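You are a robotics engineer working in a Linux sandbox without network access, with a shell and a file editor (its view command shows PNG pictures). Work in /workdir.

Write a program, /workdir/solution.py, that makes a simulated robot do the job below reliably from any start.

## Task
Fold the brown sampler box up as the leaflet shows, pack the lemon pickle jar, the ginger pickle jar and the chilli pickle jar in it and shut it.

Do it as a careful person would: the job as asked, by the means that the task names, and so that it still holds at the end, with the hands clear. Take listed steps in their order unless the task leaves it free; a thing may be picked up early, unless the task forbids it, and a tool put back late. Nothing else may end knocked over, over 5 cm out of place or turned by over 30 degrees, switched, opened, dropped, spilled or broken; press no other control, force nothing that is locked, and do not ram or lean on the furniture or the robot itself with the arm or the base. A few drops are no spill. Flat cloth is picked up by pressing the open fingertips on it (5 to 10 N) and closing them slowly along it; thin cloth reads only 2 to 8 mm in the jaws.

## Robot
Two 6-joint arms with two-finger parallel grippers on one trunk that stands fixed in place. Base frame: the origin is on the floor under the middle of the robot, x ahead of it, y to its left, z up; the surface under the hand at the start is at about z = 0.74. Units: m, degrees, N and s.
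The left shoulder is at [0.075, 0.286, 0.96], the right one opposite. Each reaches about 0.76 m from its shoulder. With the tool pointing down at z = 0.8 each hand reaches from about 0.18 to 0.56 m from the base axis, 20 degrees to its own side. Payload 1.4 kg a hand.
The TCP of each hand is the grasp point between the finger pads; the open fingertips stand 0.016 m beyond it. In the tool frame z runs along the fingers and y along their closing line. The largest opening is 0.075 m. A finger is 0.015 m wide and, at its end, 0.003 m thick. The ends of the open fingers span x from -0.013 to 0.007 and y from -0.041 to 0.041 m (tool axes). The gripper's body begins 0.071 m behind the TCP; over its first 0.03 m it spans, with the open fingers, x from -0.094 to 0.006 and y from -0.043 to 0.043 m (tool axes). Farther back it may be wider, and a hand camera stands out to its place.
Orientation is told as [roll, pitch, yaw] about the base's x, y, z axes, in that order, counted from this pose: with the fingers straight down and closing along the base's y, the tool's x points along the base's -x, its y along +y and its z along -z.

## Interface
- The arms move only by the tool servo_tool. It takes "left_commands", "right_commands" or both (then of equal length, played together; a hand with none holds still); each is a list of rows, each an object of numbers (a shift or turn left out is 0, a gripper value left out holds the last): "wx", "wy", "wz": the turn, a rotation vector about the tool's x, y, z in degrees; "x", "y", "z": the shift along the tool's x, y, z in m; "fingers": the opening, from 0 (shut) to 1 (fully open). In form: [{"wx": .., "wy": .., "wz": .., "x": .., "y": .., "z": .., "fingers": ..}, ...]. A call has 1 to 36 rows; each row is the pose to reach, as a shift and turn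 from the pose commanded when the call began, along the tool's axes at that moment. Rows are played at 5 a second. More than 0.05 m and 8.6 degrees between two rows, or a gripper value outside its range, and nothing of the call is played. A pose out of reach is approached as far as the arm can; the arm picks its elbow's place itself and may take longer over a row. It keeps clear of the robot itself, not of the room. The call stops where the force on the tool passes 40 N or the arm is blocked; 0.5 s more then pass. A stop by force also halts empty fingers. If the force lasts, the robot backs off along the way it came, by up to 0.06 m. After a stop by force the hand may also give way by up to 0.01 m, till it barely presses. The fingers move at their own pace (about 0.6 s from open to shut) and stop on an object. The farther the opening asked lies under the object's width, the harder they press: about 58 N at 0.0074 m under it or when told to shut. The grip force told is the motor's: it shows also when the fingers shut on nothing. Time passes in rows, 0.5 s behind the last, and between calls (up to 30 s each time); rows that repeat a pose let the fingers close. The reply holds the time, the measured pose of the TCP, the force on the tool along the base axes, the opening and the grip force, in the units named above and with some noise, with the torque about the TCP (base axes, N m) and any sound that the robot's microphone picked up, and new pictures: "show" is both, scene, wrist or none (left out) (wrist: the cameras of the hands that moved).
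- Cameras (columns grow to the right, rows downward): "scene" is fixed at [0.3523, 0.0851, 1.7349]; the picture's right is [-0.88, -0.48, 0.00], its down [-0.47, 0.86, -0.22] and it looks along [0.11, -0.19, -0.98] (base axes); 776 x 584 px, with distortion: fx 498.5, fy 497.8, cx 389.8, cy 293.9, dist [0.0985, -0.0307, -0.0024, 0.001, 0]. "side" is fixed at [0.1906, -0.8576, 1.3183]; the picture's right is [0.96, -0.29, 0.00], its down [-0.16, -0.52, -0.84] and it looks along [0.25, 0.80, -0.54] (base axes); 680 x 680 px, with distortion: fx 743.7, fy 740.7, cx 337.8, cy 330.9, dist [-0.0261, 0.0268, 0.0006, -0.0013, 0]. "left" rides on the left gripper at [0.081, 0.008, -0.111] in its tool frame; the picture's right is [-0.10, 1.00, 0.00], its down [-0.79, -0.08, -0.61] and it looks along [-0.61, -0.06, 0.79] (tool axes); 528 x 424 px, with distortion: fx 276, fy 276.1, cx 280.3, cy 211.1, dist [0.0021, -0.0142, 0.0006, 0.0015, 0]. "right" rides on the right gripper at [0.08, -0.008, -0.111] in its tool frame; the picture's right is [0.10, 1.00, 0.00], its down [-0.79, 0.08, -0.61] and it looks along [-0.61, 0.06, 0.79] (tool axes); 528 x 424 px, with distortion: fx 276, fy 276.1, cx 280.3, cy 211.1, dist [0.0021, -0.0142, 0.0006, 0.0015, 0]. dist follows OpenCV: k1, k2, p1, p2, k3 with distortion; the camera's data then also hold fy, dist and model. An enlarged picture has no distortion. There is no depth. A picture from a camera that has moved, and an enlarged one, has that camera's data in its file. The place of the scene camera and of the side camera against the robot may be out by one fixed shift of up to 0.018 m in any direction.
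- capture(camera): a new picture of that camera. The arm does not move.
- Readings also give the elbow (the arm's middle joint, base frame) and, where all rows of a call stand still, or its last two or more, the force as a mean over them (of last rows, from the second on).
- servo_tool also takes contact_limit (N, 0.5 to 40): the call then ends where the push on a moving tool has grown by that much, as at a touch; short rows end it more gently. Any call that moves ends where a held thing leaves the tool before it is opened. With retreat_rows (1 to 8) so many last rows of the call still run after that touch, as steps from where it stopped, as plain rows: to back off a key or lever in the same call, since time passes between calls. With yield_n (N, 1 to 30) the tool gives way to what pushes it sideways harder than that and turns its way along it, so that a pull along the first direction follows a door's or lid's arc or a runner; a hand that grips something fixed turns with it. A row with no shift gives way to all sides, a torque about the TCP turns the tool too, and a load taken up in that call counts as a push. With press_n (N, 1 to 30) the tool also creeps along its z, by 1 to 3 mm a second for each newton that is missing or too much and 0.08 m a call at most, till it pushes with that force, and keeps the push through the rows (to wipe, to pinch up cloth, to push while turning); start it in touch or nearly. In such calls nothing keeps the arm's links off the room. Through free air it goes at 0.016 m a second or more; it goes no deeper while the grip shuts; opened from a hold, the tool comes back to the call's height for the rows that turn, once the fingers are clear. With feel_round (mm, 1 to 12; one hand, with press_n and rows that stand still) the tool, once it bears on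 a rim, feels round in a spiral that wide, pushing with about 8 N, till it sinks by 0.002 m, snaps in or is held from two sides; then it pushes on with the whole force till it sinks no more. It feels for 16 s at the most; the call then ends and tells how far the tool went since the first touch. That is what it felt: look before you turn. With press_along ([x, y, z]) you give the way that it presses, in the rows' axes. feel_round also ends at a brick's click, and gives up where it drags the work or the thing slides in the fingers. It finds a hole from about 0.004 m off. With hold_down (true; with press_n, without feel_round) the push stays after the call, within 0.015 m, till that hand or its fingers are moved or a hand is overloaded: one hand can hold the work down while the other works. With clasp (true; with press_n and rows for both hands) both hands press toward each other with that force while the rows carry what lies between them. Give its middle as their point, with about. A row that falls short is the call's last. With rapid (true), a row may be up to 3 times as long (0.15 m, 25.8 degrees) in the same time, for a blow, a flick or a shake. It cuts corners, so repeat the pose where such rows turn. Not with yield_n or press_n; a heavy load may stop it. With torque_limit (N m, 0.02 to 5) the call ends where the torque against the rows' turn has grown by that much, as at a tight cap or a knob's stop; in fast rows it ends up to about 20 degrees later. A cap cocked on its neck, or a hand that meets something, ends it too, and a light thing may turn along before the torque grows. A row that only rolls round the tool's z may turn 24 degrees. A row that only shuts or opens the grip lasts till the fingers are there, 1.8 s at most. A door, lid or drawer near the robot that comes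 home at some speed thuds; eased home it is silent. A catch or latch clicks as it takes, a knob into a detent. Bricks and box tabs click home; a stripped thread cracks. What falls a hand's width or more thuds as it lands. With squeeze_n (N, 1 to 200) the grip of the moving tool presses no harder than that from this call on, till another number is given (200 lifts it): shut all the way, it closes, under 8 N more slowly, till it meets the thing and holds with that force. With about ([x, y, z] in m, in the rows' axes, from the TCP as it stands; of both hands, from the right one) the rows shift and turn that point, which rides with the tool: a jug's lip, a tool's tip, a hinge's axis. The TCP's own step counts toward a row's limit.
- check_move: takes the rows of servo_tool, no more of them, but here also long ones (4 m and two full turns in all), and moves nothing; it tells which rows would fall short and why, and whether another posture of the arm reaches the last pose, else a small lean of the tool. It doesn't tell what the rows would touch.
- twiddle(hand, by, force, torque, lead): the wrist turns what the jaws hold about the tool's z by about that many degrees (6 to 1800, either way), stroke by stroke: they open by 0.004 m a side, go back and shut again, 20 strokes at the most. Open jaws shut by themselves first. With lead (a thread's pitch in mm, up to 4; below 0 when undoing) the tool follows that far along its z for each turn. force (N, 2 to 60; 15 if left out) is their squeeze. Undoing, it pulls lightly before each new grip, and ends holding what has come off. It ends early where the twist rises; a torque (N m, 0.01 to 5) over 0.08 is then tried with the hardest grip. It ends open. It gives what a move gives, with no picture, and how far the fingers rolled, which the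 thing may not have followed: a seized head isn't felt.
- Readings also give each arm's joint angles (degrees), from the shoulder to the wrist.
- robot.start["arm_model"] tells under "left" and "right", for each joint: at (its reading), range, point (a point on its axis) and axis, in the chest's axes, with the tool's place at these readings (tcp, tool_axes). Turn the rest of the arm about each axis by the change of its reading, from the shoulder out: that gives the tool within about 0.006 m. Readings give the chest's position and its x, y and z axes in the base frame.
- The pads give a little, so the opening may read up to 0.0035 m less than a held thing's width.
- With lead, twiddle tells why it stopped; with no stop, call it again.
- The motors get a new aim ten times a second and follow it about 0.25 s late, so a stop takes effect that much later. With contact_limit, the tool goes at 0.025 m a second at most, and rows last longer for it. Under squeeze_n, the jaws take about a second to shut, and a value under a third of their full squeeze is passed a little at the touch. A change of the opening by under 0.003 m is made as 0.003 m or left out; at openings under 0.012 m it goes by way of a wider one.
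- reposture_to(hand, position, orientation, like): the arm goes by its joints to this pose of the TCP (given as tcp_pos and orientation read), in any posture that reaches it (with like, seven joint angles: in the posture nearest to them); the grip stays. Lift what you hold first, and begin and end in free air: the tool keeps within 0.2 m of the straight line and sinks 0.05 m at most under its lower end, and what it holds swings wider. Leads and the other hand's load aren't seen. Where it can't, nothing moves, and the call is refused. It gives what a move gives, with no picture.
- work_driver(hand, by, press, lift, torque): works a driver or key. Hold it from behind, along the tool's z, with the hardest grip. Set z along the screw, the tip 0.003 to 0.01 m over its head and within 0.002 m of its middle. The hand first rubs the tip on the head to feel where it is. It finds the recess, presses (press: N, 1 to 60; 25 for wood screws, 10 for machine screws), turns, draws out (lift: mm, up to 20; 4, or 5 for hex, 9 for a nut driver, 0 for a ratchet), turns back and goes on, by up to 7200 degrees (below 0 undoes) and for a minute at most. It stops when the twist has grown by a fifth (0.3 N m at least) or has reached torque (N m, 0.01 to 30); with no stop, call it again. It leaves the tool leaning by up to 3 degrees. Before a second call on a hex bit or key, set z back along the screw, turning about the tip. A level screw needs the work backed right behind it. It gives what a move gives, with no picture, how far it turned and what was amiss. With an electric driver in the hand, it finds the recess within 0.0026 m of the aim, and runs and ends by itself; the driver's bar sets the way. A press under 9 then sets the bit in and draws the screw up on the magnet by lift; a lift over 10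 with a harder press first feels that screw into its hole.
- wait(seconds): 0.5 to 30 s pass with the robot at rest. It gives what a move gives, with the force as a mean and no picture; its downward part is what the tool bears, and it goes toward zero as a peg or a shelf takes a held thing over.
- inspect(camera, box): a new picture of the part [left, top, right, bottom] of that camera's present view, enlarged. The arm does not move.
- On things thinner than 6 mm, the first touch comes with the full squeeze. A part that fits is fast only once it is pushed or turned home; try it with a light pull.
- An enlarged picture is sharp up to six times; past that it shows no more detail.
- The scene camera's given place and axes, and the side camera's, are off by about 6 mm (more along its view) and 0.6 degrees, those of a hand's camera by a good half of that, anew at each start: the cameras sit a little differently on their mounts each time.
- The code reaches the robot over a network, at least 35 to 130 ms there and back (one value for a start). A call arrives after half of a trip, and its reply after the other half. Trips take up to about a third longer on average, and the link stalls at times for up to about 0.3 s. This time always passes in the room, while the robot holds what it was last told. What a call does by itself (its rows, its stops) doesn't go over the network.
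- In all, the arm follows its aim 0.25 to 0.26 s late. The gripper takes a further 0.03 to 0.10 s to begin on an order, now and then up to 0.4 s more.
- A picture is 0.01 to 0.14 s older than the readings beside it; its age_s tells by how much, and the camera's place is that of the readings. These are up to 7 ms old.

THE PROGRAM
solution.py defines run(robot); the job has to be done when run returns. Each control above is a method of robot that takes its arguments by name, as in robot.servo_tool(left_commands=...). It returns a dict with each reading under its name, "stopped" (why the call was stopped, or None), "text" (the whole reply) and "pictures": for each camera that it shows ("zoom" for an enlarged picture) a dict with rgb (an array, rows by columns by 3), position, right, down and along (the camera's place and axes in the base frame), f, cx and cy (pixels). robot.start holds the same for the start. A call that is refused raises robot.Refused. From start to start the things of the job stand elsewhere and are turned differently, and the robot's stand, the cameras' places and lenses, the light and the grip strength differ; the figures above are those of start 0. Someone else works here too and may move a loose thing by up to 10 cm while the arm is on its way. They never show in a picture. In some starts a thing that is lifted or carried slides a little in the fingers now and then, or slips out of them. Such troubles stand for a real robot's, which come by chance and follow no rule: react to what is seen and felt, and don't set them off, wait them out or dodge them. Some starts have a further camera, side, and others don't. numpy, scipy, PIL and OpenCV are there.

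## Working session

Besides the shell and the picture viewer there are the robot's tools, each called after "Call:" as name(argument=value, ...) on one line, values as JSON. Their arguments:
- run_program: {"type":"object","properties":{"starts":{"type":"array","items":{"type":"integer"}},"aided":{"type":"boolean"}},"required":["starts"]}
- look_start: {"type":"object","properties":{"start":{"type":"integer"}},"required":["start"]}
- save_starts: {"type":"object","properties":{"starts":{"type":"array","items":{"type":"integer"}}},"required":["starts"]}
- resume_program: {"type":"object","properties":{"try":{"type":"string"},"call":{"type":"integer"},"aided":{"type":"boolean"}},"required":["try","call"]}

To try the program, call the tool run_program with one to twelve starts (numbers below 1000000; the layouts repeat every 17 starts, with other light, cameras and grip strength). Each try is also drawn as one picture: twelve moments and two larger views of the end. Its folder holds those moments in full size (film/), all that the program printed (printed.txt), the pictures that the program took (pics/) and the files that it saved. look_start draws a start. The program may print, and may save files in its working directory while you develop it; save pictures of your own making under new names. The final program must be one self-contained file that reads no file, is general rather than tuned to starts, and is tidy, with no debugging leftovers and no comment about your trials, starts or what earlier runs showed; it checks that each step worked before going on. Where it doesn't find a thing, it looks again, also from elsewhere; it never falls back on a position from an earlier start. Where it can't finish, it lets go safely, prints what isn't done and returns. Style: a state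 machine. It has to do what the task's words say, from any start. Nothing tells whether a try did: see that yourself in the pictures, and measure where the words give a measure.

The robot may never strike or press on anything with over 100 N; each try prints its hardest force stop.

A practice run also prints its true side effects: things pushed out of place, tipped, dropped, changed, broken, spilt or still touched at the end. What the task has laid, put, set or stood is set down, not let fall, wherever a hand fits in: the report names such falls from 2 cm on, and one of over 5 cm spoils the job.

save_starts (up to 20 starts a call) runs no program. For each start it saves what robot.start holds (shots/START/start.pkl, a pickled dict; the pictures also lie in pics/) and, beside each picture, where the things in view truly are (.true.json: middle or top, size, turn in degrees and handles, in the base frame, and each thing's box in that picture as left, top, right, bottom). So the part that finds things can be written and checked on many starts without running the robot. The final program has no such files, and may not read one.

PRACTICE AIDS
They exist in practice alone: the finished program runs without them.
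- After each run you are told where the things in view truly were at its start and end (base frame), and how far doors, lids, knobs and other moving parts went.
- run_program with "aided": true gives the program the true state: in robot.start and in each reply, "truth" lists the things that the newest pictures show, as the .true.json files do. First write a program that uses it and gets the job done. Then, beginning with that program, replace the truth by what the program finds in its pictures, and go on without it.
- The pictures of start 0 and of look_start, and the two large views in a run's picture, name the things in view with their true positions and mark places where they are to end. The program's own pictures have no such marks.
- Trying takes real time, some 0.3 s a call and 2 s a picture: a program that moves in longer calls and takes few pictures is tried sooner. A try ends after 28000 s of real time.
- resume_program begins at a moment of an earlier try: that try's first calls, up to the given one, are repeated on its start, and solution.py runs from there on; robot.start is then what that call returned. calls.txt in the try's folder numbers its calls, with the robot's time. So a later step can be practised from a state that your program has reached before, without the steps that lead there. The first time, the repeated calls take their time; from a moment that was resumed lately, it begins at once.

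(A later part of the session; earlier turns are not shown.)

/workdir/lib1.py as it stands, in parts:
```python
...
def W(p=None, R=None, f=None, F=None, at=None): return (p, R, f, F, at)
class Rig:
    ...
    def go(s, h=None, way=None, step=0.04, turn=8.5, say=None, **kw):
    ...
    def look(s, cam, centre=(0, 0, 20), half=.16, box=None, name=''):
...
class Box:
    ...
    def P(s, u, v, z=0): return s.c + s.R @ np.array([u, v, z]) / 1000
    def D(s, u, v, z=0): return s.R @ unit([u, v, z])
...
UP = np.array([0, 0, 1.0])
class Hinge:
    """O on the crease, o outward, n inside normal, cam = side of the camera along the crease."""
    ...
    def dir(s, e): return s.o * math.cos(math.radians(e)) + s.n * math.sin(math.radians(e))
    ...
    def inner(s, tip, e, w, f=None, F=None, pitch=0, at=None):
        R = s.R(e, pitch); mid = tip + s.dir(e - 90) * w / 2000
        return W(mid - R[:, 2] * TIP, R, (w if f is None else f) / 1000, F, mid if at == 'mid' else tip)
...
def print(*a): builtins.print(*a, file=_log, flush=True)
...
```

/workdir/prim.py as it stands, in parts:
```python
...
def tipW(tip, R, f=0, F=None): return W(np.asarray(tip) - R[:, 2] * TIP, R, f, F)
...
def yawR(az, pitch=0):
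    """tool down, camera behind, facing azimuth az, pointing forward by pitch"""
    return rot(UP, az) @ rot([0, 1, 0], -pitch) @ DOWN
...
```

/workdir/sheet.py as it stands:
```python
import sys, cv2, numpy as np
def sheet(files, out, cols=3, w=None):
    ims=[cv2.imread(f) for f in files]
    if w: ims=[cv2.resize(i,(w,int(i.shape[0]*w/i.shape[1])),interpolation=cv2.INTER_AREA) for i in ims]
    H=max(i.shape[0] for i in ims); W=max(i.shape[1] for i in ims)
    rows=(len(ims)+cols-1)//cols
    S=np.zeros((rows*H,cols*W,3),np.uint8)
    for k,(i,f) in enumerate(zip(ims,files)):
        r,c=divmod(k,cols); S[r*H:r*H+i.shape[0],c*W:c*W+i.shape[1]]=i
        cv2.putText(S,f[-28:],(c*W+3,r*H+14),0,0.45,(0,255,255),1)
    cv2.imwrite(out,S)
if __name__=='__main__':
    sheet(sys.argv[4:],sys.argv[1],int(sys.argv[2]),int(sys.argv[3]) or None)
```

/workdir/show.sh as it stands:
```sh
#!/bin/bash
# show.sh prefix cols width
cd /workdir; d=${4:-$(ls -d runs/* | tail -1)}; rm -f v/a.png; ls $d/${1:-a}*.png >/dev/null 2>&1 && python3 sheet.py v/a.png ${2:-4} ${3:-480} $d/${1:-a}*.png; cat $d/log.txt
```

Call:
resume_program(try="030_start0", call=153, aided=true)

```text
start 0: the program ran to its end; ended at 340 s after 22 calls; force stops 0; side effects: sampler front is still touched; sampler inner is still touched; sampler left side is still touched; picture: runs/031_start0/film.png
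truly, at the start (base frame, m): brown sampler box middle [0.341, -0.12, 0.741], turned 148.0 degrees; lemon pickle jar middle [0.472, 0.058, 0.76], turned 74.0 degrees; brown sampler box inside top [0.34, -0.122, 0.743], turned 148.0 degrees; ginger pickle jar middle [0.641, -0.131, 0.76], turned -167.0 degrees; chilli pickle jar middle [0.616, 0.123, 0.76], turned -70.0 degrees; brown sampler box back wall middle [0.282, -0.215, 0.741], turned to -0.0 degrees (shut 90.0, open 0.0); brown sampler box left back ear middle [0.372, -0.27, 0.741], turned to 0.0 degrees (shut 90.0, open 0.0); brown sampler box left side middle [0.431, -0.176, 0.741], turned to 0.0 degrees (shut 90.0, open 0.0); brown sampler box lid middle [0.226, -0.305, 0.741], turned to 0.0 degrees (shut 90.0, open 0.0); brown sampler box right back ear middle [0.192, -0.158, 0.741], turned to 0.0 degrees (shut 90.0, open 0.0); brown sampler box left lid wing middle [0.306, -0.358, 0.741], turned to 0.0 degrees (shut 90.0, open 0.0); brown sampler box right front ear middle [0.31, 0.031, 0.741], turned to -0.0 degrees (shut 90.0, open 0.0); brown sampler box right side middle [0.25, -0.064, 0.741], turned to 0.0 degrees (shut 90.0, open 0.0); brown sampler box front wall middle [0.399, -0.026, 0.741], turned to -0.0 degrees (shut 90.0, open 0.0); brown sampler box left front ear middle [0.49, -0.081, 0.741], turned to -0.0 degrees (shut 90.0, open 0.0); brown sampler box right lid wing middle [0.143, -0.257, 0.741], turned to 0.0 degrees (shut 90.0, open 0.0)
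truly, at the end (base frame, m): brown sampler box middle [0.388, -0.096, 0.741], turned 173.0 degrees; lemon pickle jar middle [0.521, 0.19, 0.76], turned 89.0 degrees; brown sampler box inside top [0.388, -0.098, 0.743], turned 173.0 degrees; ginger pickle jar middle [0.641, -0.131, 0.76], turned -167.0 degrees; chilli pickle jar middle [0.616, 0.123, 0.76], turned -70.0 degrees; brown sampler box wall top middle [0.399, -0.014, 0.792], turned to 71.7 degrees (shut 90.0, open 0.0); brown sampler box inner wall middle [0.398, -0.017, 0.768], turned to 108.4 degrees (shut 90.0, open 0.0); brown sampler box front wall middle [0.399, -0.01, 0.766], turned to 89.8 degrees (shut 90.0, open 0.0); brown sampler box left side middle [0.47, -0.107, 0.766], turned to 88.2 degrees (shut 90.0, open 0.0); brown sampler box right front ear middle [0.346, -0.007, 0.767], turned to 89.6 degrees (shut 90.0, open 0.0); brown sampler box left back ear middle [0.431, -0.19, 0.767], turned to 82.3 degrees (shut 90.0, open 0.0); brown sampler box left front ear middle [0.451, -0.02, 0.767], turned to 89.6 degrees (shut 90.0, open 0.0); brown sampler box right side middle [0.306, -0.086, 0.766], turned to 88.4 degrees (shut 90.0, open 0.0); brown sampler box back wall middle [0.374, -0.207, 0.742], turned to 0.1 degrees (shut 90.0, open 0.0); brown sampler box right back ear middle [0.321, -0.179, 0.767], turned to 73.6 degrees (shut 90.0, open 0.0); brown sampler box left lid wing middle [0.455, -0.327, 0.742], turned to 1.2 degrees (shut 90.0, open 0.0)
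truly, parts that move: brown sampler box back wall turns from 90 (shut) to 0 (open) degrees: -0 at the start, -1.5 to 0.1 on the way, 0.1 at the end; brown sampler box left back ear turns from 90 (shut) to 0 (open) degrees: 0 at the start, 0 to 82.3 on the way, 82.3 at the end; brown sampler box left side turns from 90 (shut) to 0 (open) degrees: 0 at the start, 0 to 88.2 on the way, 88.2 at the end; brown sampler box lid turns from 90 (shut) to 0 (open) degrees: 0 at the start, 0 to 0.1 on the way, 0 at the end; brown sampler box right back ear turns from 90 (shut) to 0 (open) degrees: 0 at the start, 0 to 73.8 on the way, 73.6 at the end; brown sampler box left lid wing turns from 90 (shut) to 0 (open) degrees: 0 at the start, 0 to 1.3 on the way, 1.2 at the end; brown sampler box right front ear turns from 90 (shut) to 0 (open) degrees: -0 at the start, -0 to 108.5 on the way, 89.6 at the end; brown sampler box right side turns from 90 (shut) to 0 (open) degrees: 0 at the start, 0 to 91.6 on the way, 88.4 at the end
```

```bash
cd /workdir && ./show.sh a 5 400
```

```text
resumed 0.0003 /workdir/runs/030_start0/rec.pkl
pinch   t319.9 r tip(-30 -87 21) z(0.34 0.24 -0.91) F(-1 2 0) T(-0.0 -0.0 0.1) w2.0 g58
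lifted  t321.2 r tip(-30 -87 47) z(0.34 0.24 -0.91) F(-1 1 -1) T(-0.0 0.0 0.0) w2.0 g58
under   t323.8 l tip(180 2 4) z(-0.69 0.00 -0.72) F(4 -2 -0) T(0.0 0.0 -0.0) w0.0 g40
  >> 0  {'Lbe': 82.3, 'Lfe': 78.6, 'Lside': 66.7, 'Lwing': 1.3, 'Rbe': 73.7, 'Rfe': 81.8, 'Rside': 72.3, 'back wall': -1.5, 'front wall': 1.0, 'inner wall': 1.1} box [0.387, -0.097, 0.755] 173.0 tilt 7
down    t326.3 r tip(-30 -81 21) z(0.32 0.03 -0.95) F(-3 -4 15) T(0.1 -0.4 0.1) w2.0 g58
  >> 1  {'Lbe': 82.3, 'Lfe': 78.6, 'Lside': 87.0, 'Lwing': 1.3, 'Rbe': 73.7, 'Rfe': 81.8, 'Rside': 72.3, 'front wall': 3.4, 'inner wall': 1.8, 'wall top': 2.3} box [0.388, -0.096, 0.741] 173.0 tilt 0
45      t328.1 l tip(161 5 63) z(-0.59 0.00 -0.81) F(6 -0 0) T(-0.1 0.0 -0.1) w0.0 g41
  >> 2  {'Lbe': 82.3, 'Lfe': 78.9, 'Lside': 86.8, 'Lwing': 1.3, 'Rbe': 73.7, 'Rfe': 81.8, 'Rside': 72.3, 'front wall': 28.1, 'inner wall': 13.0, 'wall top': 14.6} box [0.388, -0.096, 0.741] 173.0 tilt 0
90      t330.1 l tip(85 3 89) z(-0.52 0.00 -0.86) F(1 -2 1) T(0.0 0.0 -0.1) w0.0 g40
  >> 3  {'Lbe': 82.3, 'Lfe': 89.2, 'Lside': 87.0, 'Lwing': 1.3, 'Rbe': 73.7, 'Rfe': 88.3, 'Rside': 72.3, 'front wall': 86.4, 'inner wall': 6.4, 'wall top': 7.3} box [0.388, -0.096, 0.741] 173.0 tilt 0
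psi90   t332.7 l tip(76 3 51) z(-0.54 0.01 -0.84) F(1 1 6) T(-0.0 0.2 -0.1) w64.0 g1
  >> 4  {'Lbe': 82.3, 'Lfe': 90.5, 'Lside': 87.2, 'Lwing': 1.2, 'Rbe': 73.7, 'Rfe': 105.5, 'Rside': 74.8, 'front wall': 90.5, 'inner wall': 13.8, 'wall top': 48.2} box [0.388, -0.096, 0.741] 173.0 tilt 0
  >> 5  {'Lbe': 82.3, 'Lfe': 90.5, 'Lside': 87.2, 'Lwing': 1.2, 'Rbe': 73.7, 'Rfe': 105.5, 'Rside': 74.8, 'front wall': 90.5, 'inner wall': 13.8, 'wall top': 48.2} box [0.388, -0.096, 0.741] 173.0 tilt 0
psi135  t335.3 l tip(72 5 40) z(-0.13 0.01 -0.99) F(-1 -3 12) T(-0.0 0.3 -0.0) w36.6 g0
  >> 6  {'Lbe': 82.3, 'Lfe': 93.6, 'Lside': 87.7, 'Lwing': 1.2, 'Rbe': 73.6, 'Rfe': 108.3, 'Rside': 91.6, 'front wall': 90.6, 'inner wall': 31.6, 'wall top': 75.4} box [0.388, -0.096, 0.741] 173.0 tilt 0
        t335.3 r tip(-31 -80 21) z(0.32 0.03 -0.95) F(-2 -1 15) T(-0.2 -0.4 0.1) w2.0 g58
psi175  t337.9 l tip(83 5 25) z(-0.02 0.01 -1.00) F(-1 -7 9) T(0.0 0.3 -0.1) w13.2 g23
  >> 7  {'Lbe': 82.3, 'Lfe': 89.7, 'Lside': 87.9, 'Lwing': 1.2, 'Rbe': 73.6, 'Rfe': 89.7, 'Rside': 88.2, 'front wall': 89.1, 'inner wall': 96.8, 'wall top': 74.1} box [0.388, -0.096, 0.741] 173.0 tilt 0
shut    t339.3 l tip(87 4 25) z(-0.01 0.01 -1.00) F(1 2 10) T(0.2 -0.4 -0.3) w8.6 g58
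  >> 8  {'Lbe': 82.3, 'Lfe': 89.6, 'Lside': 88.2, 'Lwing': 1.2, 'Rbe': 73.6, 'Rfe': 89.6, 'Rside': 88.4, 'front wall': 89.8, 'inner wall': 108.4, 'wall top': 71.7} box [0.388, -0.096, 0.741] 173.0 tilt 0
```

View /workdir/v/a.png

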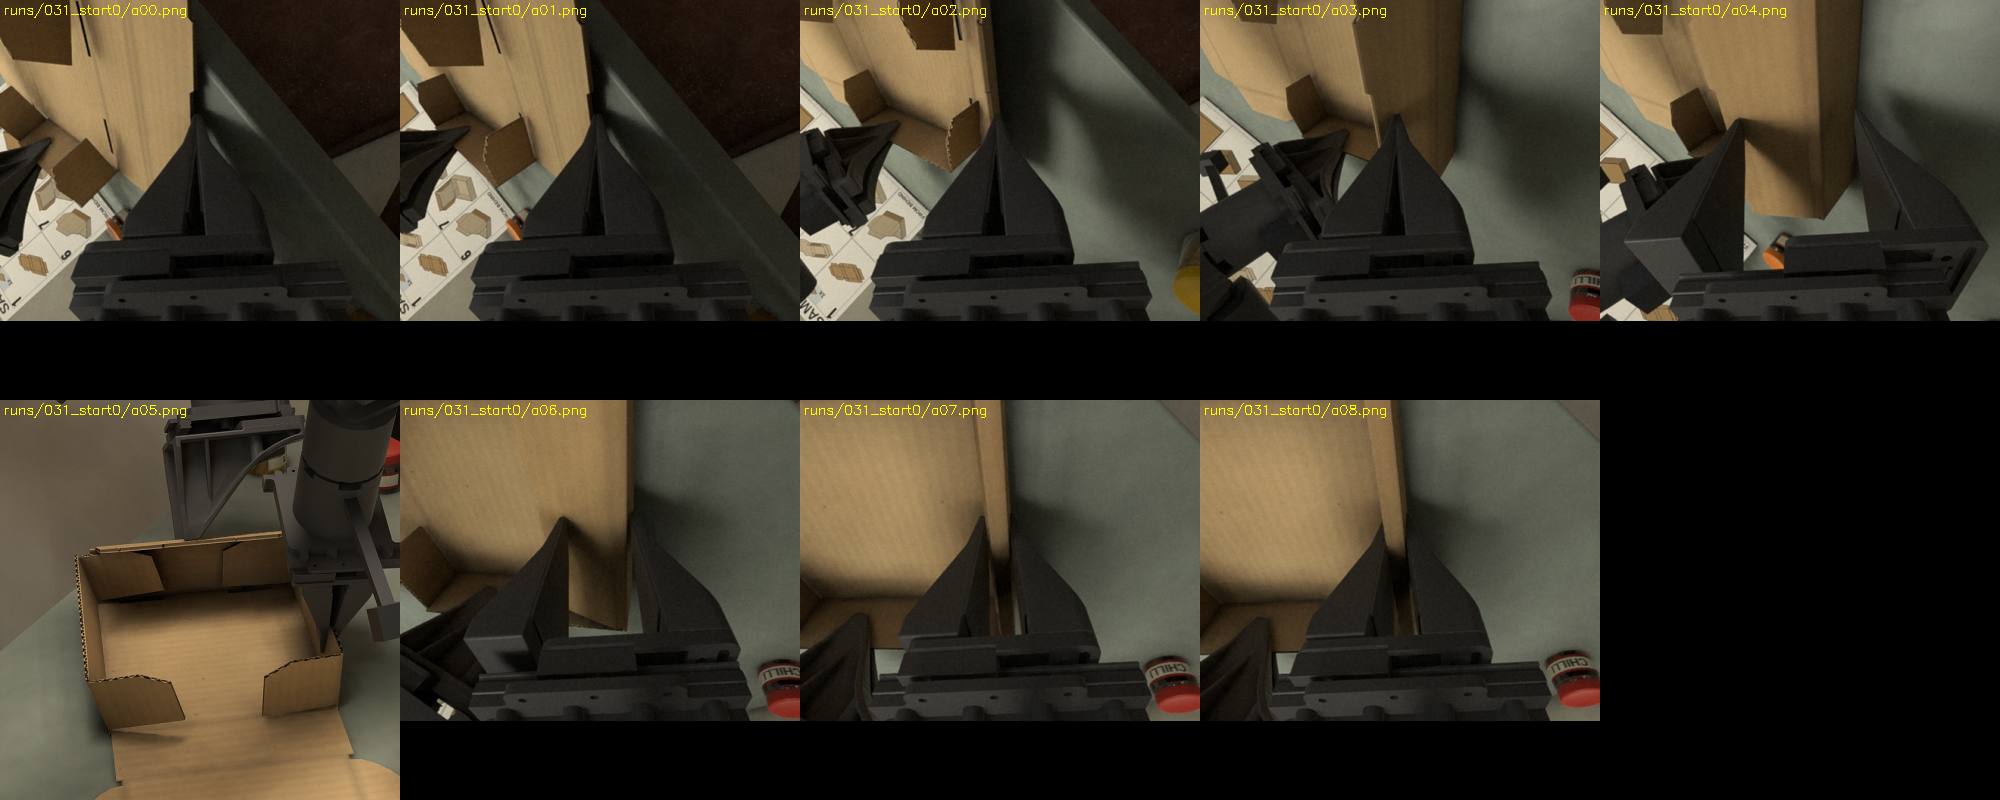

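```bash
cd /workdir
python3 - <<'E'
import pickle
r=pickle.load(open('runs/031_start0/rec.pkl','rb'))
print(r[-2][1]['text']); print([k for k in r[-1][1]])
E
tail -3 runs/031_start0/calls.txt
cat > e13.py <<'E'
def main(robot):
    g=Rig(robot,0); B=g.B
    p,R=g.cmd['left']
    g.go('left',[W(f=.016)]*3,say='ease'); g.look('left')
    g.go('left',[W(f=.04)]*3+[W(p+UP*.06)],say='open'); g.look('left'); g.look('side',(60,0,20),half=.1)
    R=yawR(-7,0)
    g.go('left',[tipW(B.P(83,0,70),R,0)]*3+[tipW(B.P(83,0,z),R,0) for z in (62,58,55,52,50,48,46,44,42)],say='press'); g.look('left')
    g.go('left',[tipW(B.P(83,0,z),R,0) for z in (40,38,36)],say='press'); g.look('left')
    g.go('left',[tipW(B.P(83,0,90),R,0)],say='up'); g.look('left'); g.look('side',(60,0,20),half=.1)
E
cat lib1.py prim.py e13.py > solution.py
```

```text
time: 337.9
left_tcp_pos: [0.393, -0.0122, 0.781]
left_orientation: [-1.2, 0.6, -7.5]
left_ft_force: [6.4, -2.2, 8.8]
left_torque: [-0.25, 0.07, -0.13]
left_width: 0.0132
left_grip_force: 22.7
left_joint angles: [39.7, 60.5, 0.0, 59.2, 60.2, 88.7, 32.2]
left_elbow: [0.2519, 0.14, 1.09]
right_tcp_pos: [0.4637, -0.1413, 0.7758]
right_orientation: [1.6, -18.5, 83.3]
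right_ft_force: [0.8, -2.0, 14.3]
right_torque: [0.34, -0.34, 0.15]
right_width: 0.002
right_grip_force: 57.8
right_joint angles: [19.9, 44.7, 0.0, 89.3, 38.9, 72.8, -62.5]
right_elbow: [0.2529, -0.23, 1.1478]
left joints allow a turn about the tool's z of: [20.0, -80.0]
chest position: [-0.0001, 0.0001, 0.9601]
chest axes: [[1.0, 0.0, 0.0004], [0.0, 1.0, 0.0], [-0.0004, 0.0, 1.0]]
['stopped', 'text', 'time', 'left_tcp_pos', 'left_orientation', 'left_ft_force', 'left_mean force', 'left_torque', 'left_width', 'left_grip_force', 'left_joint angles', 'left_elbow', 'right_tcp_pos', 'right_orientation', 'right_ft_force', 'right_mean force', 'right_torque', 'right_width', 'right_grip_force', 'right_joint angles', 'right_elbow', "left joints allow a turn about the tool's z of", 'chest position', 'chest axes', 'truth']
173 338.1 s inspect
174 339.3 s servo_tool
175 339.4 s inspect
```

Call:
resume_program(try="031_start0", call=174, aided=true)

```text
start 0: the program ran to its end; ended at 350 s after 13 calls; force stops 0; side effects: sampler left side is still touched; picture: runs/032_start0/film.png
truly, at the start (base frame, m): brown sampler box middle [0.341, -0.12, 0.741], turned 148.0 degrees; lemon pickle jar middle [0.472, 0.058, 0.76], turned 74.0 degrees; brown sampler box inside top [0.34, -0.122, 0.743], turned 148.0 degrees; ginger pickle jar middle [0.641, -0.131, 0.76], turned -167.0 degrees; chilli pickle jar middle [0.616, 0.123, 0.76], turned -70.0 degrees; brown sampler box back wall middle [0.282, -0.215, 0.741], turned to -0.0 degrees (shut 90.0, open 0.0); brown sampler box left back ear middle [0.372, -0.27, 0.741], turned to 0.0 degrees (shut 90.0, open 0.0); brown sampler box left side middle [0.431, -0.176, 0.741], turned to 0.0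 degrees (shut 90.0, open 0.0); brown sampler box lid middle [0.226, -0.305, 0.741], turned to 0.0 degrees (shut 90.0, open 0.0); brown sampler box right back ear middle [0.192, -0.158, 0.741], turned to 0.0 degrees (shut 90.0, open 0.0); brown sampler box left lid wing middle [0.306, -0.358, 0.741], turned to 0.0 degrees (shut 90.0, open 0.0); brown sampler box right front ear middle [0.31, 0.031, 0.741], turned to -0.0 degrees (shut 90.0, open 0.0); brown sampler box right side middle [0.25, -0.064, 0.741], turned to 0.0 degrees (shut 90.0, open 0.0); brown sampler box front wall middle [0.399, -0.026, 0.741], turned to -0.0 degrees (shut 90.0, open 0.0); brown sampler box left front ear middle [0.49, -0.081, 0.741], turned to -0.0 degrees (shut 90.0, open 0.0); brown sampler box right lid wing middle [0.143, -0.257, 0.741], turned to 0.0 degrees (shut 90.0, open 0.0)
truly, at the end (base frame, m): brown sampler box middle [0.388, -0.096, 0.741], turned 173.0 degrees; lemon pickle jar middle [0.521, 0.19, 0.76], turned 89.0 degrees; brown sampler box inside top [0.388, -0.098, 0.743], turned 173.0 degrees; ginger pickle jar middle [0.641, -0.131, 0.76], turned -167.0 degrees; chilli pickle jar middle [0.616, 0.123, 0.76], turned -70.0 degrees; brown sampler box left side middle [0.47, -0.107, 0.766], turned to 87.5 degrees (shut 90.0, open 0.0); brown sampler box inner wall middle [0.4, 0.0, 0.799], turned to 58.1 degrees (shut 90.0, open 0.0); brown sampler box left back ear middle [0.432, -0.189, 0.767], turned to 82.3 degrees (shut 90.0, open 0.0); brown sampler box wall top middle [0.403, 0.021, 0.783], turned to 40.2 degrees (shut 90.0, open 0.0); brown sampler box front wall middle [0.401, 0.005, 0.761], turned to 50.8 degrees (shut 90.0, open 0.0); brown sampler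 box right front ear middle [0.341, -0.002, 0.772], turned to 82.2 degrees (shut 90.0, open 0.0); brown sampler box left front ear middle [0.452, -0.018, 0.767], turned to 85.2 degrees (shut 90.0, open 0.0); brown sampler box back wall middle [0.374, -0.206, 0.741], turned to 0.1 degrees (shut 90.0, open 0.0); brown sampler box right side middle [0.302, -0.085, 0.766], turned to 77.7 degrees (shut 90.0, open 0.0); brown sampler box right back ear middle [0.316, -0.178, 0.771], turned to 73.6 degrees (shut 90.0, open 0.0); brown sampler box left lid wing middle [0.455, -0.327, 0.742], turned to 1.2 degrees (shut 90.0, open 0.0)
truly, parts that move: brown sampler box back wall turns from 90 (shut) to 0 (open) degrees: -0 at the start, -1.5 to 0.1 on the way, 0.1 at the end; brown sampler box left back ear turns from 90 (shut) to 0 (open) degrees: 0 at the start, 0 to 82.3 on the way, 82.3 at the end; brown sampler box left side turns from 90 (shut) to 0 (open) degrees: 0 at the start, 0 to 88.3 on the way, 87.5 at the end; brown sampler box lid turns from 90 (shut) to 0 (open) degrees: 0 at the start, 0 to 0.1 on the way, 0 at the end; brown sampler box right back ear turns from 90 (shut) to 0 (open) degrees: 0 at the start, 0 to 73.7 on the way, 73.6 at the end; brown sampler box left lid wing turns from 90 (shut) to 0 (open) degrees: 0 at the start, 0 to 1.3 on the way, 1.2 at the end; brown sampler box right front ear turns from 90 (shut) to 0 (open) degrees: -0 at the start, -0 to 108.5 on the way, 82.2 at the end; brown sampler box right side turns from 90 (shut) to 0 (open) degrees: 0 at the start, 0 to 91.6 on the way, 77.7 at the end
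```

```bash
cd /workdir && ./show.sh a 4 480
```

```text
resumed 0.0005 /workdir/runs/031_start0/rec.pkl
ease    t341.3 l tip(84 4 25) z(-0.02 0.00 -1.00) F(-2 -3 2) T(0.0 -0.0 -0.0) w15.8 g2
  >> 0  {'Lbe': 82.3, 'Lfe': 89.5, 'Lside': 87.6, 'Lwing': 1.2, 'Rbe': 73.6, 'Rfe': 89.5, 'Rside': 87.6, 'front wall': 89.0, 'inner wall': 102.1, 'wall top': 64.2} box [0.388, -0.096, 0.741] 173.0 tilt 0
open    t343.3 l tip(88 4 77) z(-0.00 0.00 -1.00) F(-0 -0 -2) T(-0.0 0.0 -0.0) w39.9 g0
  >> 1  {'Lbe': 82.3, 'Lfe': 85.2, 'Lside': 87.4, 'Lwing': 1.2, 'Rbe': 73.6, 'Rfe': 82.2, 'Rside': 77.7, 'front wall': 51.0, 'inner wall': 58.1, 'wall top': 40.2} box [0.388, -0.096, 0.741] 173.0 tilt 0
  >> 2  {'Lbe': 82.3, 'Lfe': 85.2, 'Lside': 87.4, 'Lwing': 1.2, 'Rbe': 73.6, 'Rfe': 82.2, 'Rside': 77.7, 'front wall': 51.0, 'inner wall': 58.1, 'wall top': 40.2} box [0.388, -0.096, 0.741] 173.0 tilt 0
press   t346.7 l tip(73 -0 53) z(-0.05 0.01 -1.00) F(-1 -0 11) T(0.0 0.0 -0.0) w0.0 g44
  >> 3  {'Lbe': 82.3, 'Lfe': 89.1, 'Lside': 87.7, 'Lwing': 1.2, 'Rbe': 73.6, 'Rfe': 102.1, 'Rside': 87.4, 'front wall': 61.0, 'inner wall': 72.8, 'wall top': 44.8} box [0.388, -0.096, 0.741] 173.0 tilt 0
press   t348.1 l tip(69 -0 50) z(-0.07 0.00 -1.00) F(-2 -2 17) T(-0.0 0.0 -0.0) w0.0 g44
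  >> 4  {'Lbe': 82.3, 'Lfe': 95.4, 'Lside': 88.3, 'Lwing': 1.2, 'Rbe': 73.6, 'Rfe': 108.5, 'Rside': 89.3, 'front wall': 66.3, 'inner wall': 73.6, 'wall top': 44.0} box [0.388, -0.096, 0.741] 173.0 tilt 0
up      t349.3 l tip(83 2 89) z(-0.01 0.01 -1.00) F(2 4 -1) T(-0.0 0.1 0.0) w0.0 g45
  >> 5  {'Lbe': 82.3, 'Lfe': 85.2, 'Lside': 87.5, 'Lwing': 1.2, 'Rbe': 73.6, 'Rfe': 82.2, 'Rside': 77.7, 'front wall': 50.8, 'inner wall': 58.1, 'wall top': 40.2} box [0.388, -0.096, 0.741] 173.0 tilt 0
  >> 6  {'Lbe': 82.3, 'Lfe': 85.2, 'Lside': 87.5, 'Lwing': 1.2, 'Rbe': 73.6, 'Rfe': 82.2, 'Rside': 77.7, 'front wall': 50.8, 'inner wall': 58.1, 'wall top': 40.2} box [0.388, -0.096, 0.741] 173.0 tilt 0
```

View /workdir/v/a.png

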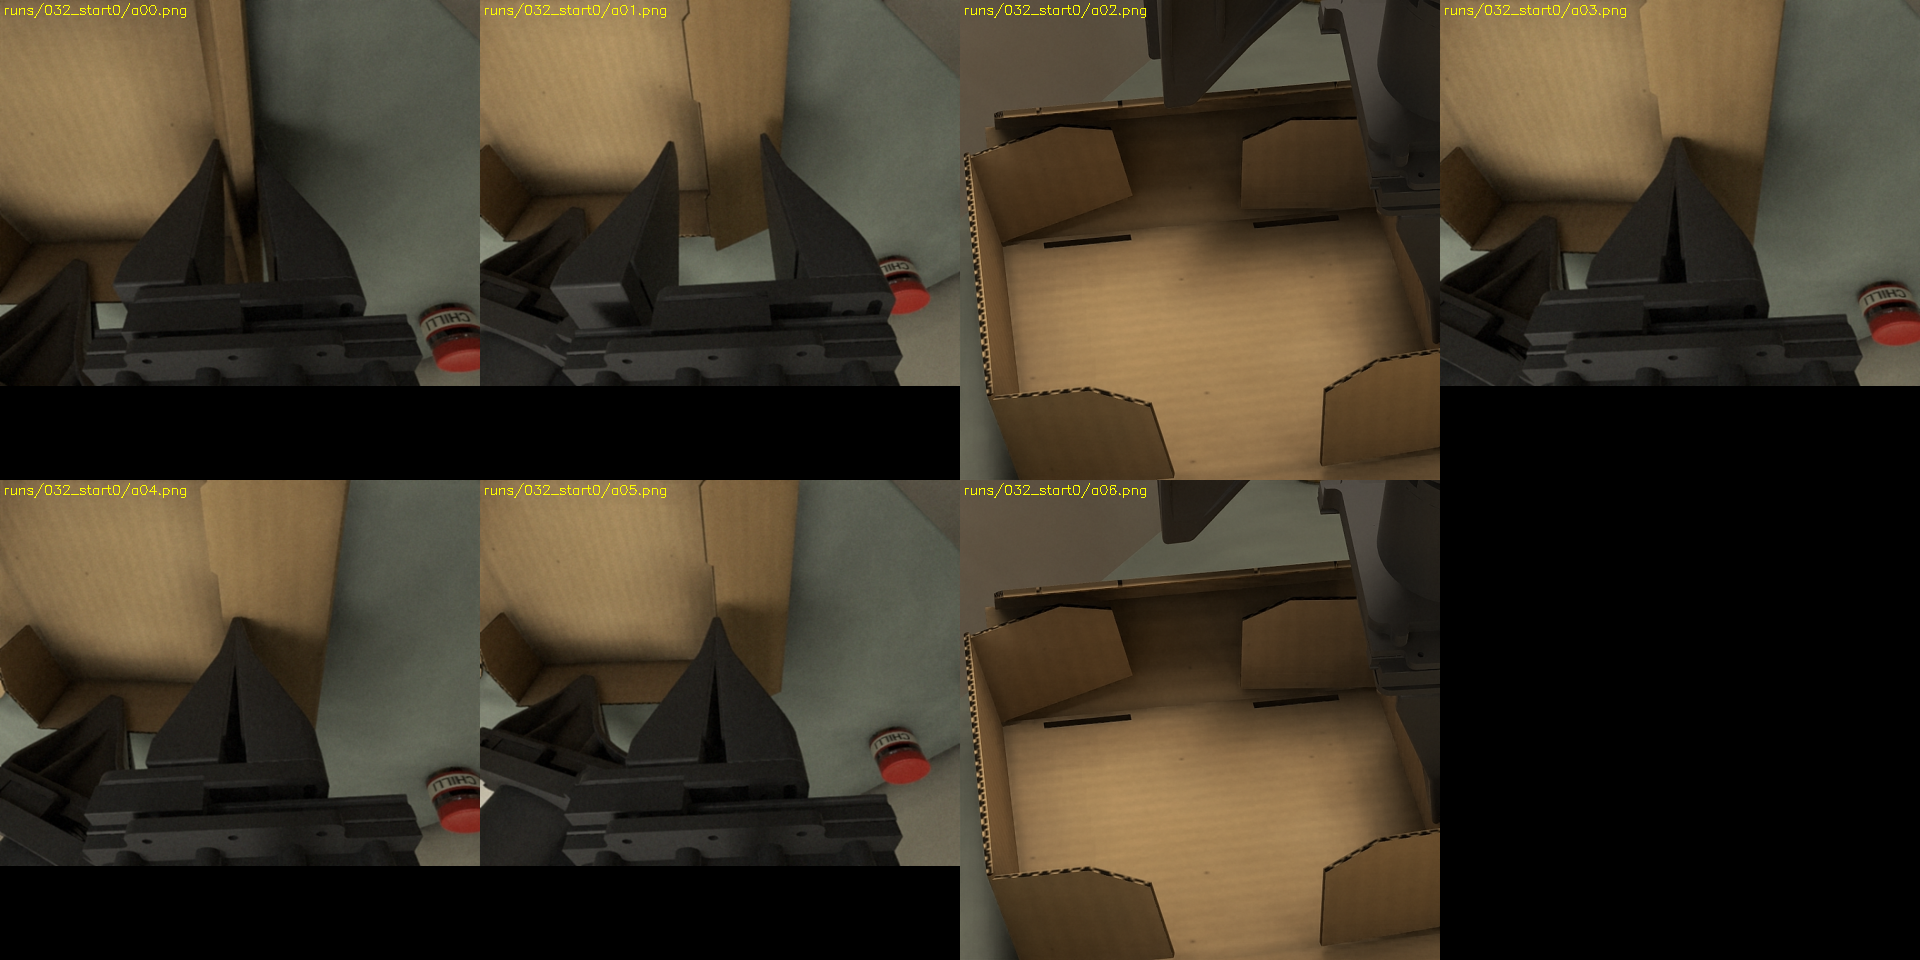

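```bash
cd /workdir && cat > e13.py <<'E'
def main(robot):
    g=Rig(robot,0); B=g.B
    H=Hinge(B.P(86.5,0,1.5),B.D(1,0),UP,B.D(0,1))
    def at(u,z,f,e=90): R=H.R(e); return tipW(B.P(u,0,z),R,f/1000)
    g.go('left',[at(82,z,8) for z in (18,16,14,12,10)],say='down'); g.look('left')
    g.go('left',[at(78,z,8) for z in (10,8,6)],say='down'); g.look('left')
    g.go('left',[at(74,z,8) for z in (6,4,2)],say='down'); g.look('left')
    g.go('left',[at(82,z,8) for z in (2,0,-2)],say='down'); g.look('left')
    g.go('left',[at(82,z,4) for z in (-2,-4,-6)],say='down'); g.look('left')
    g.go('left',[at(82,10,16)]*3,say='ease'); g.look('left')
    g.go('left',[at(82,10,24)]*3,say='ease'); g.look('left'); g.look('side',(60,0,20),half=.1)
E
cat lib1.py prim.py e13.py > solution.py
```

```text
(no output)
```

Call:
resume_program(try="031_start0", call=172, aided=true)

```text
start 0: the program ran to its end; ended at 349 s after 16 calls; force stops 0; side effects: sampler inner is still touched; sampler left side is still touched; picture: runs/033_start0/film.png
truly, at the start (base frame, m): brown sampler box middle [0.341, -0.12, 0.741], turned 148.0 degrees; lemon pickle jar middle [0.472, 0.058, 0.76], turned 74.0 degrees; brown sampler box inside top [0.34, -0.122, 0.743], turned 148.0 degrees; ginger pickle jar middle [0.641, -0.131, 0.76], turned -167.0 degrees; chilli pickle jar middle [0.616, 0.123, 0.76], turned -70.0 degrees; brown sampler box back wall middle [0.282, -0.215, 0.741], turned to -0.0 degrees (shut 90.0, open 0.0); brown sampler box left back ear middle [0.372, -0.27, 0.741], turned to 0.0 degrees (shut 90.0, open 0.0); brown sampler box left side middle [0.431, -0.176, 0.741], turned to 0.0 degrees (shut 90.0, open 0.0); brown sampler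 box lid middle [0.226, -0.305, 0.741], turned to 0.0 degrees (shut 90.0, open 0.0); brown sampler box right back ear middle [0.192, -0.158, 0.741], turned to 0.0 degrees (shut 90.0, open 0.0); brown sampler box left lid wing middle [0.306, -0.358, 0.741], turned to 0.0 degrees (shut 90.0, open 0.0); brown sampler box right front ear middle [0.31, 0.031, 0.741], turned to -0.0 degrees (shut 90.0, open 0.0); brown sampler box right side middle [0.25, -0.064, 0.741], turned to 0.0 degrees (shut 90.0, open 0.0); brown sampler box front wall middle [0.399, -0.026, 0.741], turned to -0.0 degrees (shut 90.0, open 0.0); brown sampler box left front ear middle [0.49, -0.081, 0.741], turned to -0.0 degrees (shut 90.0, open 0.0); brown sampler box right lid wing middle [0.143, -0.257, 0.741], turned to 0.0 degrees (shut 90.0, open 0.0)
truly, at the end (base frame, m): brown sampler box middle [0.388, -0.096, 0.741], turned 173.0 degrees; lemon pickle jar middle [0.521, 0.19, 0.76], turned 89.0 degrees; brown sampler box inside top [0.388, -0.098, 0.743], turned 173.0 degrees; ginger pickle jar middle [0.641, -0.131, 0.76], turned -167.0 degrees; chilli pickle jar middle [0.616, 0.123, 0.76], turned -70.0 degrees; brown sampler box inner wall middle [0.397, -0.023, 0.771], turned to 99.9 degrees (shut 90.0, open 0.0); brown sampler box front wall middle [0.399, -0.01, 0.766], turned to 88.8 degrees (shut 90.0, open 0.0); brown sampler box wall top middle [0.399, -0.012, 0.792], turned to 62.9 degrees (shut 90.0, open 0.0); brown sampler box left side middle [0.47, -0.107, 0.766], turned to 87.5 degrees (shut 90.0, open 0.0); brown sampler box right front ear middle [0.346, -0.007, 0.767], turned to 89.5 degrees (shut 90.0, open 0.0); brown sampler box left back ear middle [0.432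, -0.189, 0.767], turned to 82.3 degrees (shut 90.0, open 0.0); brown sampler box left front ear middle [0.452, -0.02, 0.767], turned to 89.5 degrees (shut 90.0, open 0.0); brown sampler box right side middle [0.306, -0.086, 0.766], turned to 87.6 degrees (shut 90.0, open 0.0); brown sampler box back wall middle [0.374, -0.207, 0.742], turned to 0.2 degrees (shut 90.0, open 0.0); brown sampler box right back ear middle [0.321, -0.179, 0.767], turned to 73.6 degrees (shut 90.0, open 0.0); brown sampler box left lid wing middle [0.455, -0.327, 0.742], turned to 1.2 degrees (shut 90.0, open 0.0)
truly, parts that move: brown sampler box back wall turns from 90 (shut) to 0 (open) degrees: -0 at the start, -1.5 to 0.2 on the way, 0.2 at the end; brown sampler box left back ear turns from 90 (shut) to 0 (open) degrees: 0 at the start, 0 to 82.3 on the way, 82.3 at the end; brown sampler box left side turns from 90 (shut) to 0 (open) degrees: 0 at the start, 0 to 88.4 on the way, 87.5 at the end; brown sampler box lid turns from 90 (shut) to 0 (open) degrees: 0 at the start, 0 to 0.1 on the way, 0 at the end; brown sampler box right back ear turns from 90 (shut) to 0 (open) degrees: 0 at the start, 0 to 73.7 on the way, 73.6 at the end; brown sampler box left lid wing turns from 90 (shut) to 0 (open) degrees: 0 at the start, 0 to 1.3 on the way, 1.2 at the end; brown sampler box right front ear turns from 90 (shut) to 0 (open) degrees: -0 at the start, -0 to 108.5 on the way, 89.5 at the end; brown sampler box right side turns from 90 (shut) to 0 (open) degrees: 0 at the start, 0 to 91.6 on the way, 87.6 at the end
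```

```bash
cd /workdir && ./show.sh a 4 480
```

```text
resumed 0.0006 /workdir/runs/031_start0/rec.pkl
down    t339.8 l tip(85 6 20) z(0.00 0.02 -1.00) F(1 0 10) T(-0.0 -0.1 -0.1) w9.2 g10
  >> 0  {'Lbe': 82.3, 'Lfe': 89.7, 'Lside': 88.2, 'Lwing': 1.2, 'Rbe': 73.6, 'Rfe': 89.6, 'Rside': 88.4, 'front wall': 89.9, 'inner wall': 108.7, 'wall top': 71.4} box [0.388, -0.096, 0.741] 173.0 tilt 0
down    t341.1 l tip(84 6 15) z(0.02 0.02 -1.00) F(2 -0 11) T(0.0 -0.0 -0.1) w9.2 g10
  >> 1  {'Lbe': 82.3, 'Lfe': 89.6, 'Lside': 88.2, 'Lwing': 1.2, 'Rbe': 73.6, 'Rfe': 89.6, 'Rside': 88.4, 'front wall': 89.9, 'inner wall': 108.7, 'wall top': 71.4} box [0.388, -0.096, 0.741] 173.0 tilt 0
down    t342.6 l tip(84 6 11) z(0.03 0.02 -1.00) F(3 1 12) T(-0.0 0.1 -0.1) w9.2 g9
  >> 2  {'Lbe': 82.3, 'Lfe': 89.6, 'Lside': 88.2, 'Lwing': 1.2, 'Rbe': 73.6, 'Rfe': 89.6, 'Rside': 88.4, 'front wall': 90.0, 'inner wall': 108.7, 'wall top': 71.4} box [0.388, -0.096, 0.741] 173.0 tilt 0
down    t344.2 l tip(86 4 5) z(0.01 0.01 -1.00) F(3 3 10) T(-0.2 -0.0 -0.1) w9.2 g9
  >> 3  {'Lbe': 82.3, 'Lfe': 89.6, 'Lside': 88.2, 'Lwing': 1.2, 'Rbe': 73.6, 'Rfe': 89.6, 'Rside': 88.4, 'front wall': 89.9, 'inner wall': 108.4, 'wall top': 71.7} box [0.388, -0.096, 0.741] 173.0 tilt 0
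down    t345.6 l tip(86 5 5) z(0.02 0.02 -1.00) F(-0 -0 15) T(-0.4 -0.1 -0.2) w8.6 g37
  >> 4  {'Lbe': 82.3, 'Lfe': 89.6, 'Lside': 88.2, 'Lwing': 1.2, 'Rbe': 73.6, 'Rfe': 89.6, 'Rside': 88.4, 'front wall': 89.9, 'inner wall': 108.4, 'wall top': 71.8} box [0.388, -0.096, 0.741] 173.0 tilt 0
ease    t347.0 l tip(83 3 8) z(-0.00 0.01 -1.00) F(-2 -3 -2) T(0.1 -0.0 -0.0) w15.8 g2
  >> 5  {'Lbe': 82.3, 'Lfe': 89.6, 'Lside': 88.4, 'Lwing': 1.2, 'Rbe': 73.6, 'Rfe': 89.6, 'Rside': 88.0, 'front wall': 89.4, 'inner wall': 105.8, 'wall top': 65.9} box [0.388, -0.096, 0.743] 173.0 tilt 1
ease    t349.0 l tip(80 3 8) z(-0.01 0.01 -1.00) F(-0 1 0) T(0.0 -0.1 -0.0) w24.1 g0
  >> 6  {'Lbe': 82.3, 'Lfe': 89.5, 'Lside': 87.5, 'Lwing': 1.2, 'Rbe': 73.6, 'Rfe': 89.5, 'Rside': 87.6, 'front wall': 88.8, 'inner wall': 99.9, 'wall top': 63.0} box [0.388, -0.096, 0.742] 173.0 tilt 0
  >> 7  {'Lbe': 82.3, 'Lfe': 89.5, 'Lside': 87.5, 'Lwing': 1.2, 'Rbe': 73.6, 'Rfe': 89.5, 'Rside': 87.6, 'front wall': 88.8, 'inner wall': 99.9, 'wall top': 62.9} box [0.388, -0.096, 0.741] 173.0 tilt 0
```

View /workdir/runs/033_start0/a07.png

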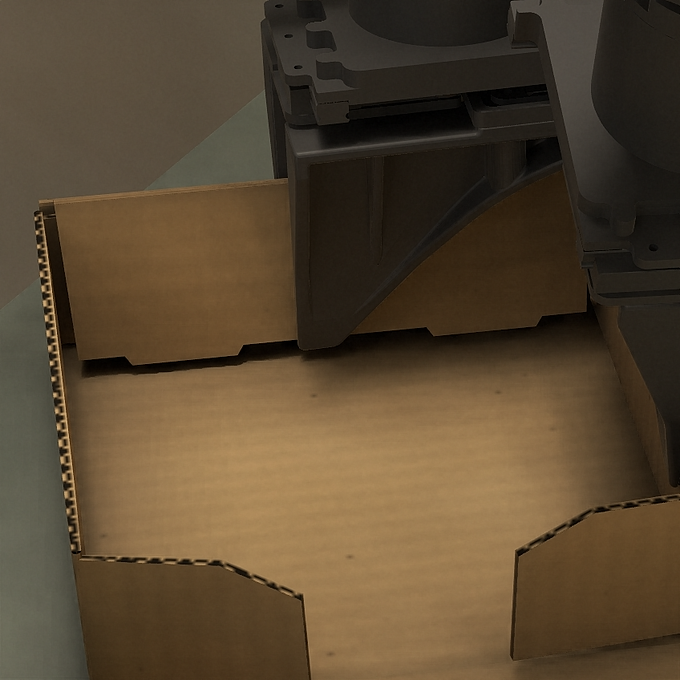

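```bash
cd /workdir && python3 - <<'E'
import pickle,numpy as np,glob,json
for f in sorted(glob.glob('runs/033_start0/pics/*.true.json'))[-9:]:
    T={t['name']:t for t in json.load(open(f))['things']}
    print(f, [(n[18:],t['pivot'],t['centre'],t['now']) for n,t in T.items() if n[18:] in('inner wall','wall top','front wall')])
E
ls runs/033_start0/pics | tail -8; tail -18 runs/033_start0/calls.txt | tr '\n' ';'
```

```text
227_zoom.json
227_zoom.png
229_zoom.json
229_zoom.png
231_zoom.json
231_zoom.png
232_zoom.json
232_zoom.png
171 335.6 s inspect;172 337.9 s servo_tool;173 338.1 s capture;174 339.8 s servo_tool;175 339.9 s inspect;176 341.1 s servo_tool;177 341.3 s inspect;178 342.6 s servo_tool;179 342.9 s inspect;180 344.2 s servo_tool;181 344.3 s inspect;182 345.6 s servo_tool;183 345.7 s inspect;184 347.0 s servo_tool;185 347.1 s inspect;186 349.0 s servo_tool;187 349.2 s inspect;188 349.3 s inspect;
```

```bash
cd /workdir && sed -n '163,172p' runs/031_start0/calls.txt | tr '\n' ';'; cat > e13.py <<'E'
def main(robot):
    g=Rig(robot,0); B=g.B
    H=Hinge(B.P(86.5,0,1.5),B.D(1,0),UP,B.D(0,1))
    def at(t,c,r,e,w,fn=0,ft=0):
        P=H.O+(H.dir(90)*49.1+H.dir(90+t)*6.9+H.dir(90+t+c)*r+H.dir(t+c)*2.5)/1000
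        return H.inner(P,e,w,F=H.dir(180+t+c)*fn+H.dir(90+t+c)*ft)
    K=np.linspace(0,1,9)[1:]
    g.go('left',[at(10+50*k,10,33-15*k,60,50*k,5+7*k) for k in K],say='a'); g.look('left')
    g.go('left',[at(60+32*k,10,18-6*k,60+10*k,50-10*k,12+10*k) for k in K],say='b'); g.look('left')
    g.go('left',[at(92,10+40*k,12+10*k,70+10*k,40-10*k,22-6*k,8) for k in K],say='c'); g.look('left')
    g.go('left',[at(92,50+25*k,22+12*k,80+8*k,30-12*k,16-6*k,8) for k in K],say='d'); g.look('left')
    g.go('left',[at(92,75+13*k,34+8*k,88+2*k,18-14*k,0,12) for k in K[1::2]],say='e'); g.look('left')
    p,R=g.cmd['left']
    g.go('left',[W(f=0)]*3,say='shut'); g.look('left')
    g.go('left',[W(p+UP*.005,R,f=.025)]*3,say='ease'); g.look('left'); g.look('side',(60,0,20),half=.1)
E
cat lib1.py prim.py e13.py > solution.py
```

```text
163 328.1 s servo_tool;164 328.2 s inspect;165 330.1 s servo_tool;166 330.2 s inspect;167 332.7 s servo_tool;168 332.9 s inspect;169 333.0 s inspect;170 335.3 s servo_tool;171 335.6 s inspect;172 337.9 s servo_tool;
```

Call:
resume_program(try="031_start0", call=165, aided=true)

```text
start 0: the program ran to its end; ended at 342 s after 10 calls; force stops 1, the hardest at 42 N; side effects: sampler front is still touched; sampler inner is still touched; sampler left side is still touched; picture: runs/034_start0/film.png
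truly, at the start (base frame, m): brown sampler box middle [0.341, -0.12, 0.741], turned 148.0 degrees; lemon pickle jar middle [0.472, 0.058, 0.76], turned 74.0 degrees; brown sampler box inside top [0.34, -0.122, 0.743], turned 148.0 degrees; ginger pickle jar middle [0.641, -0.131, 0.76], turned -167.0 degrees; chilli pickle jar middle [0.616, 0.123, 0.76], turned -70.0 degrees; brown sampler box back wall middle [0.282, -0.215, 0.741], turned to -0.0 degrees (shut 90.0, open 0.0); brown sampler box left back ear middle [0.372, -0.27, 0.741], turned to 0.0 degrees (shut 90.0, open 0.0); brown sampler box left side middle [0.431, -0.176, 0.741], turned to 0.0 degrees (shut 90.0, open 0.0); brown sampler box lid middle [0.226, -0.305, 0.741], turned to 0.0 degrees (shut 90.0, open 0.0); brown sampler box right back ear middle [0.192, -0.158, 0.741], turned to 0.0 degrees (shut 90.0, open 0.0); brown sampler box left lid wing middle [0.306, -0.358, 0.741], turned to 0.0 degrees (shut 90.0, open 0.0); brown sampler box right front ear middle [0.31, 0.031, 0.741], turned to -0.0 degrees (shut 90.0, open 0.0); brown sampler box right side middle [0.25, -0.064, 0.741], turned to 0.0 degrees (shut 90.0, open 0.0); brown sampler box front wall middle [0.399, -0.026, 0.741], turned to -0.0 degrees (shut 90.0, open 0.0); brown sampler box left front ear middle [0.49, -0.081, 0.741], turned to -0.0 degrees (shut 90.0, open 0.0); brown sampler box right lid wing middle [0.143, -0.257, 0.741], turned to 0.0 degrees (shut 90.0, open 0.0)
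truly, at the end (base frame, m): brown sampler box middle [0.388, -0.096, 0.741], turned 173.0 degrees; lemon pickle jar middle [0.521, 0.19, 0.76], turned 89.0 degrees; brown sampler box inside top [0.388, -0.098, 0.743], turned 173.0 degrees; ginger pickle jar middle [0.641, -0.131, 0.76], turned -167.0 degrees; chilli pickle jar middle [0.616, 0.123, 0.76], turned -70.0 degrees; brown sampler box wall top middle [0.399, -0.011, 0.794], turned to 4.9 degrees (shut 90.0, open 0.0); brown sampler box inner wall middle [0.397, -0.029, 0.78], turned to 128.6 degrees (shut 90.0, open 0.0); brown sampler box front wall middle [0.399, -0.01, 0.766], turned to 90.7 degrees (shut 90.0, open 0.0); brown sampler box left side middle [0.47, -0.107, 0.766], turned to 87.4 degrees (shut 90.0, open 0.0); brown sampler box left back ear middle [0.431, -0.189, 0.767], turned to 82.3 degrees (shut 90.0, open 0.0); brown sampler box right front ear middle [0.347, -0.011, 0.765], turned to 97.4 degrees (shut 90.0, open 0.0); brown sampler box left front ear middle [0.451, -0.022, 0.767], turned to 92.1 degrees (shut 90.0, open 0.0); brown sampler box back wall middle [0.373, -0.206, 0.742], turned to 0.0 degrees (shut 90.0, open 0.0); brown sampler box right side middle [0.308, -0.086, 0.766], turned to 92.2 degrees (shut 90.0, open 0.0); brown sampler box right back ear middle [0.322, -0.179, 0.765], turned to 73.6 degrees (shut 90.0, open 0.0); brown sampler box left lid wing middle [0.454, -0.327, 0.742], turned to 1.2 degrees (shut 90.0, open 0.0)
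truly, parts that move: brown sampler box back wall turns from 90 (shut) to 0 (open) degrees: -0 at the start, -1.5 to 0.1 on the way, 0 at the end; brown sampler box left back ear turns from 90 (shut) to 0 (open) degrees: 0 at the start, 0 to 82.3 on the way, 82.3 at the end; brown sampler box left side turns from 90 (shut) to 0 (open) degrees: 0 at the start, 0 to 88.1 on the way, 87.4 at the end; brown sampler box lid turns from 90 (shut) to 0 (open) degrees: 0 at the start, 0 to 0.1 on the way, 0 at the end; brown sampler box right back ear turns from 90 (shut) to 0 (open) degrees: 0 at the start, 0 to 73.7 on the way, 73.6 at the end; brown sampler box left lid wing turns from 90 (shut) to 0 (open) degrees: 0 at the start, 0 to 1.3 on the way, 1.2 at the end; brown sampler box right front ear turns from 90 (shut) to 0 (open) degrees: -0 at the start, -0 to 106.2 on the way, 97.4 at the end; brown sampler box right side turns from 90 (shut) to 0 (open) degrees: 0 at the start, 0 to 92.2 on the way, 92.2 at the end
```

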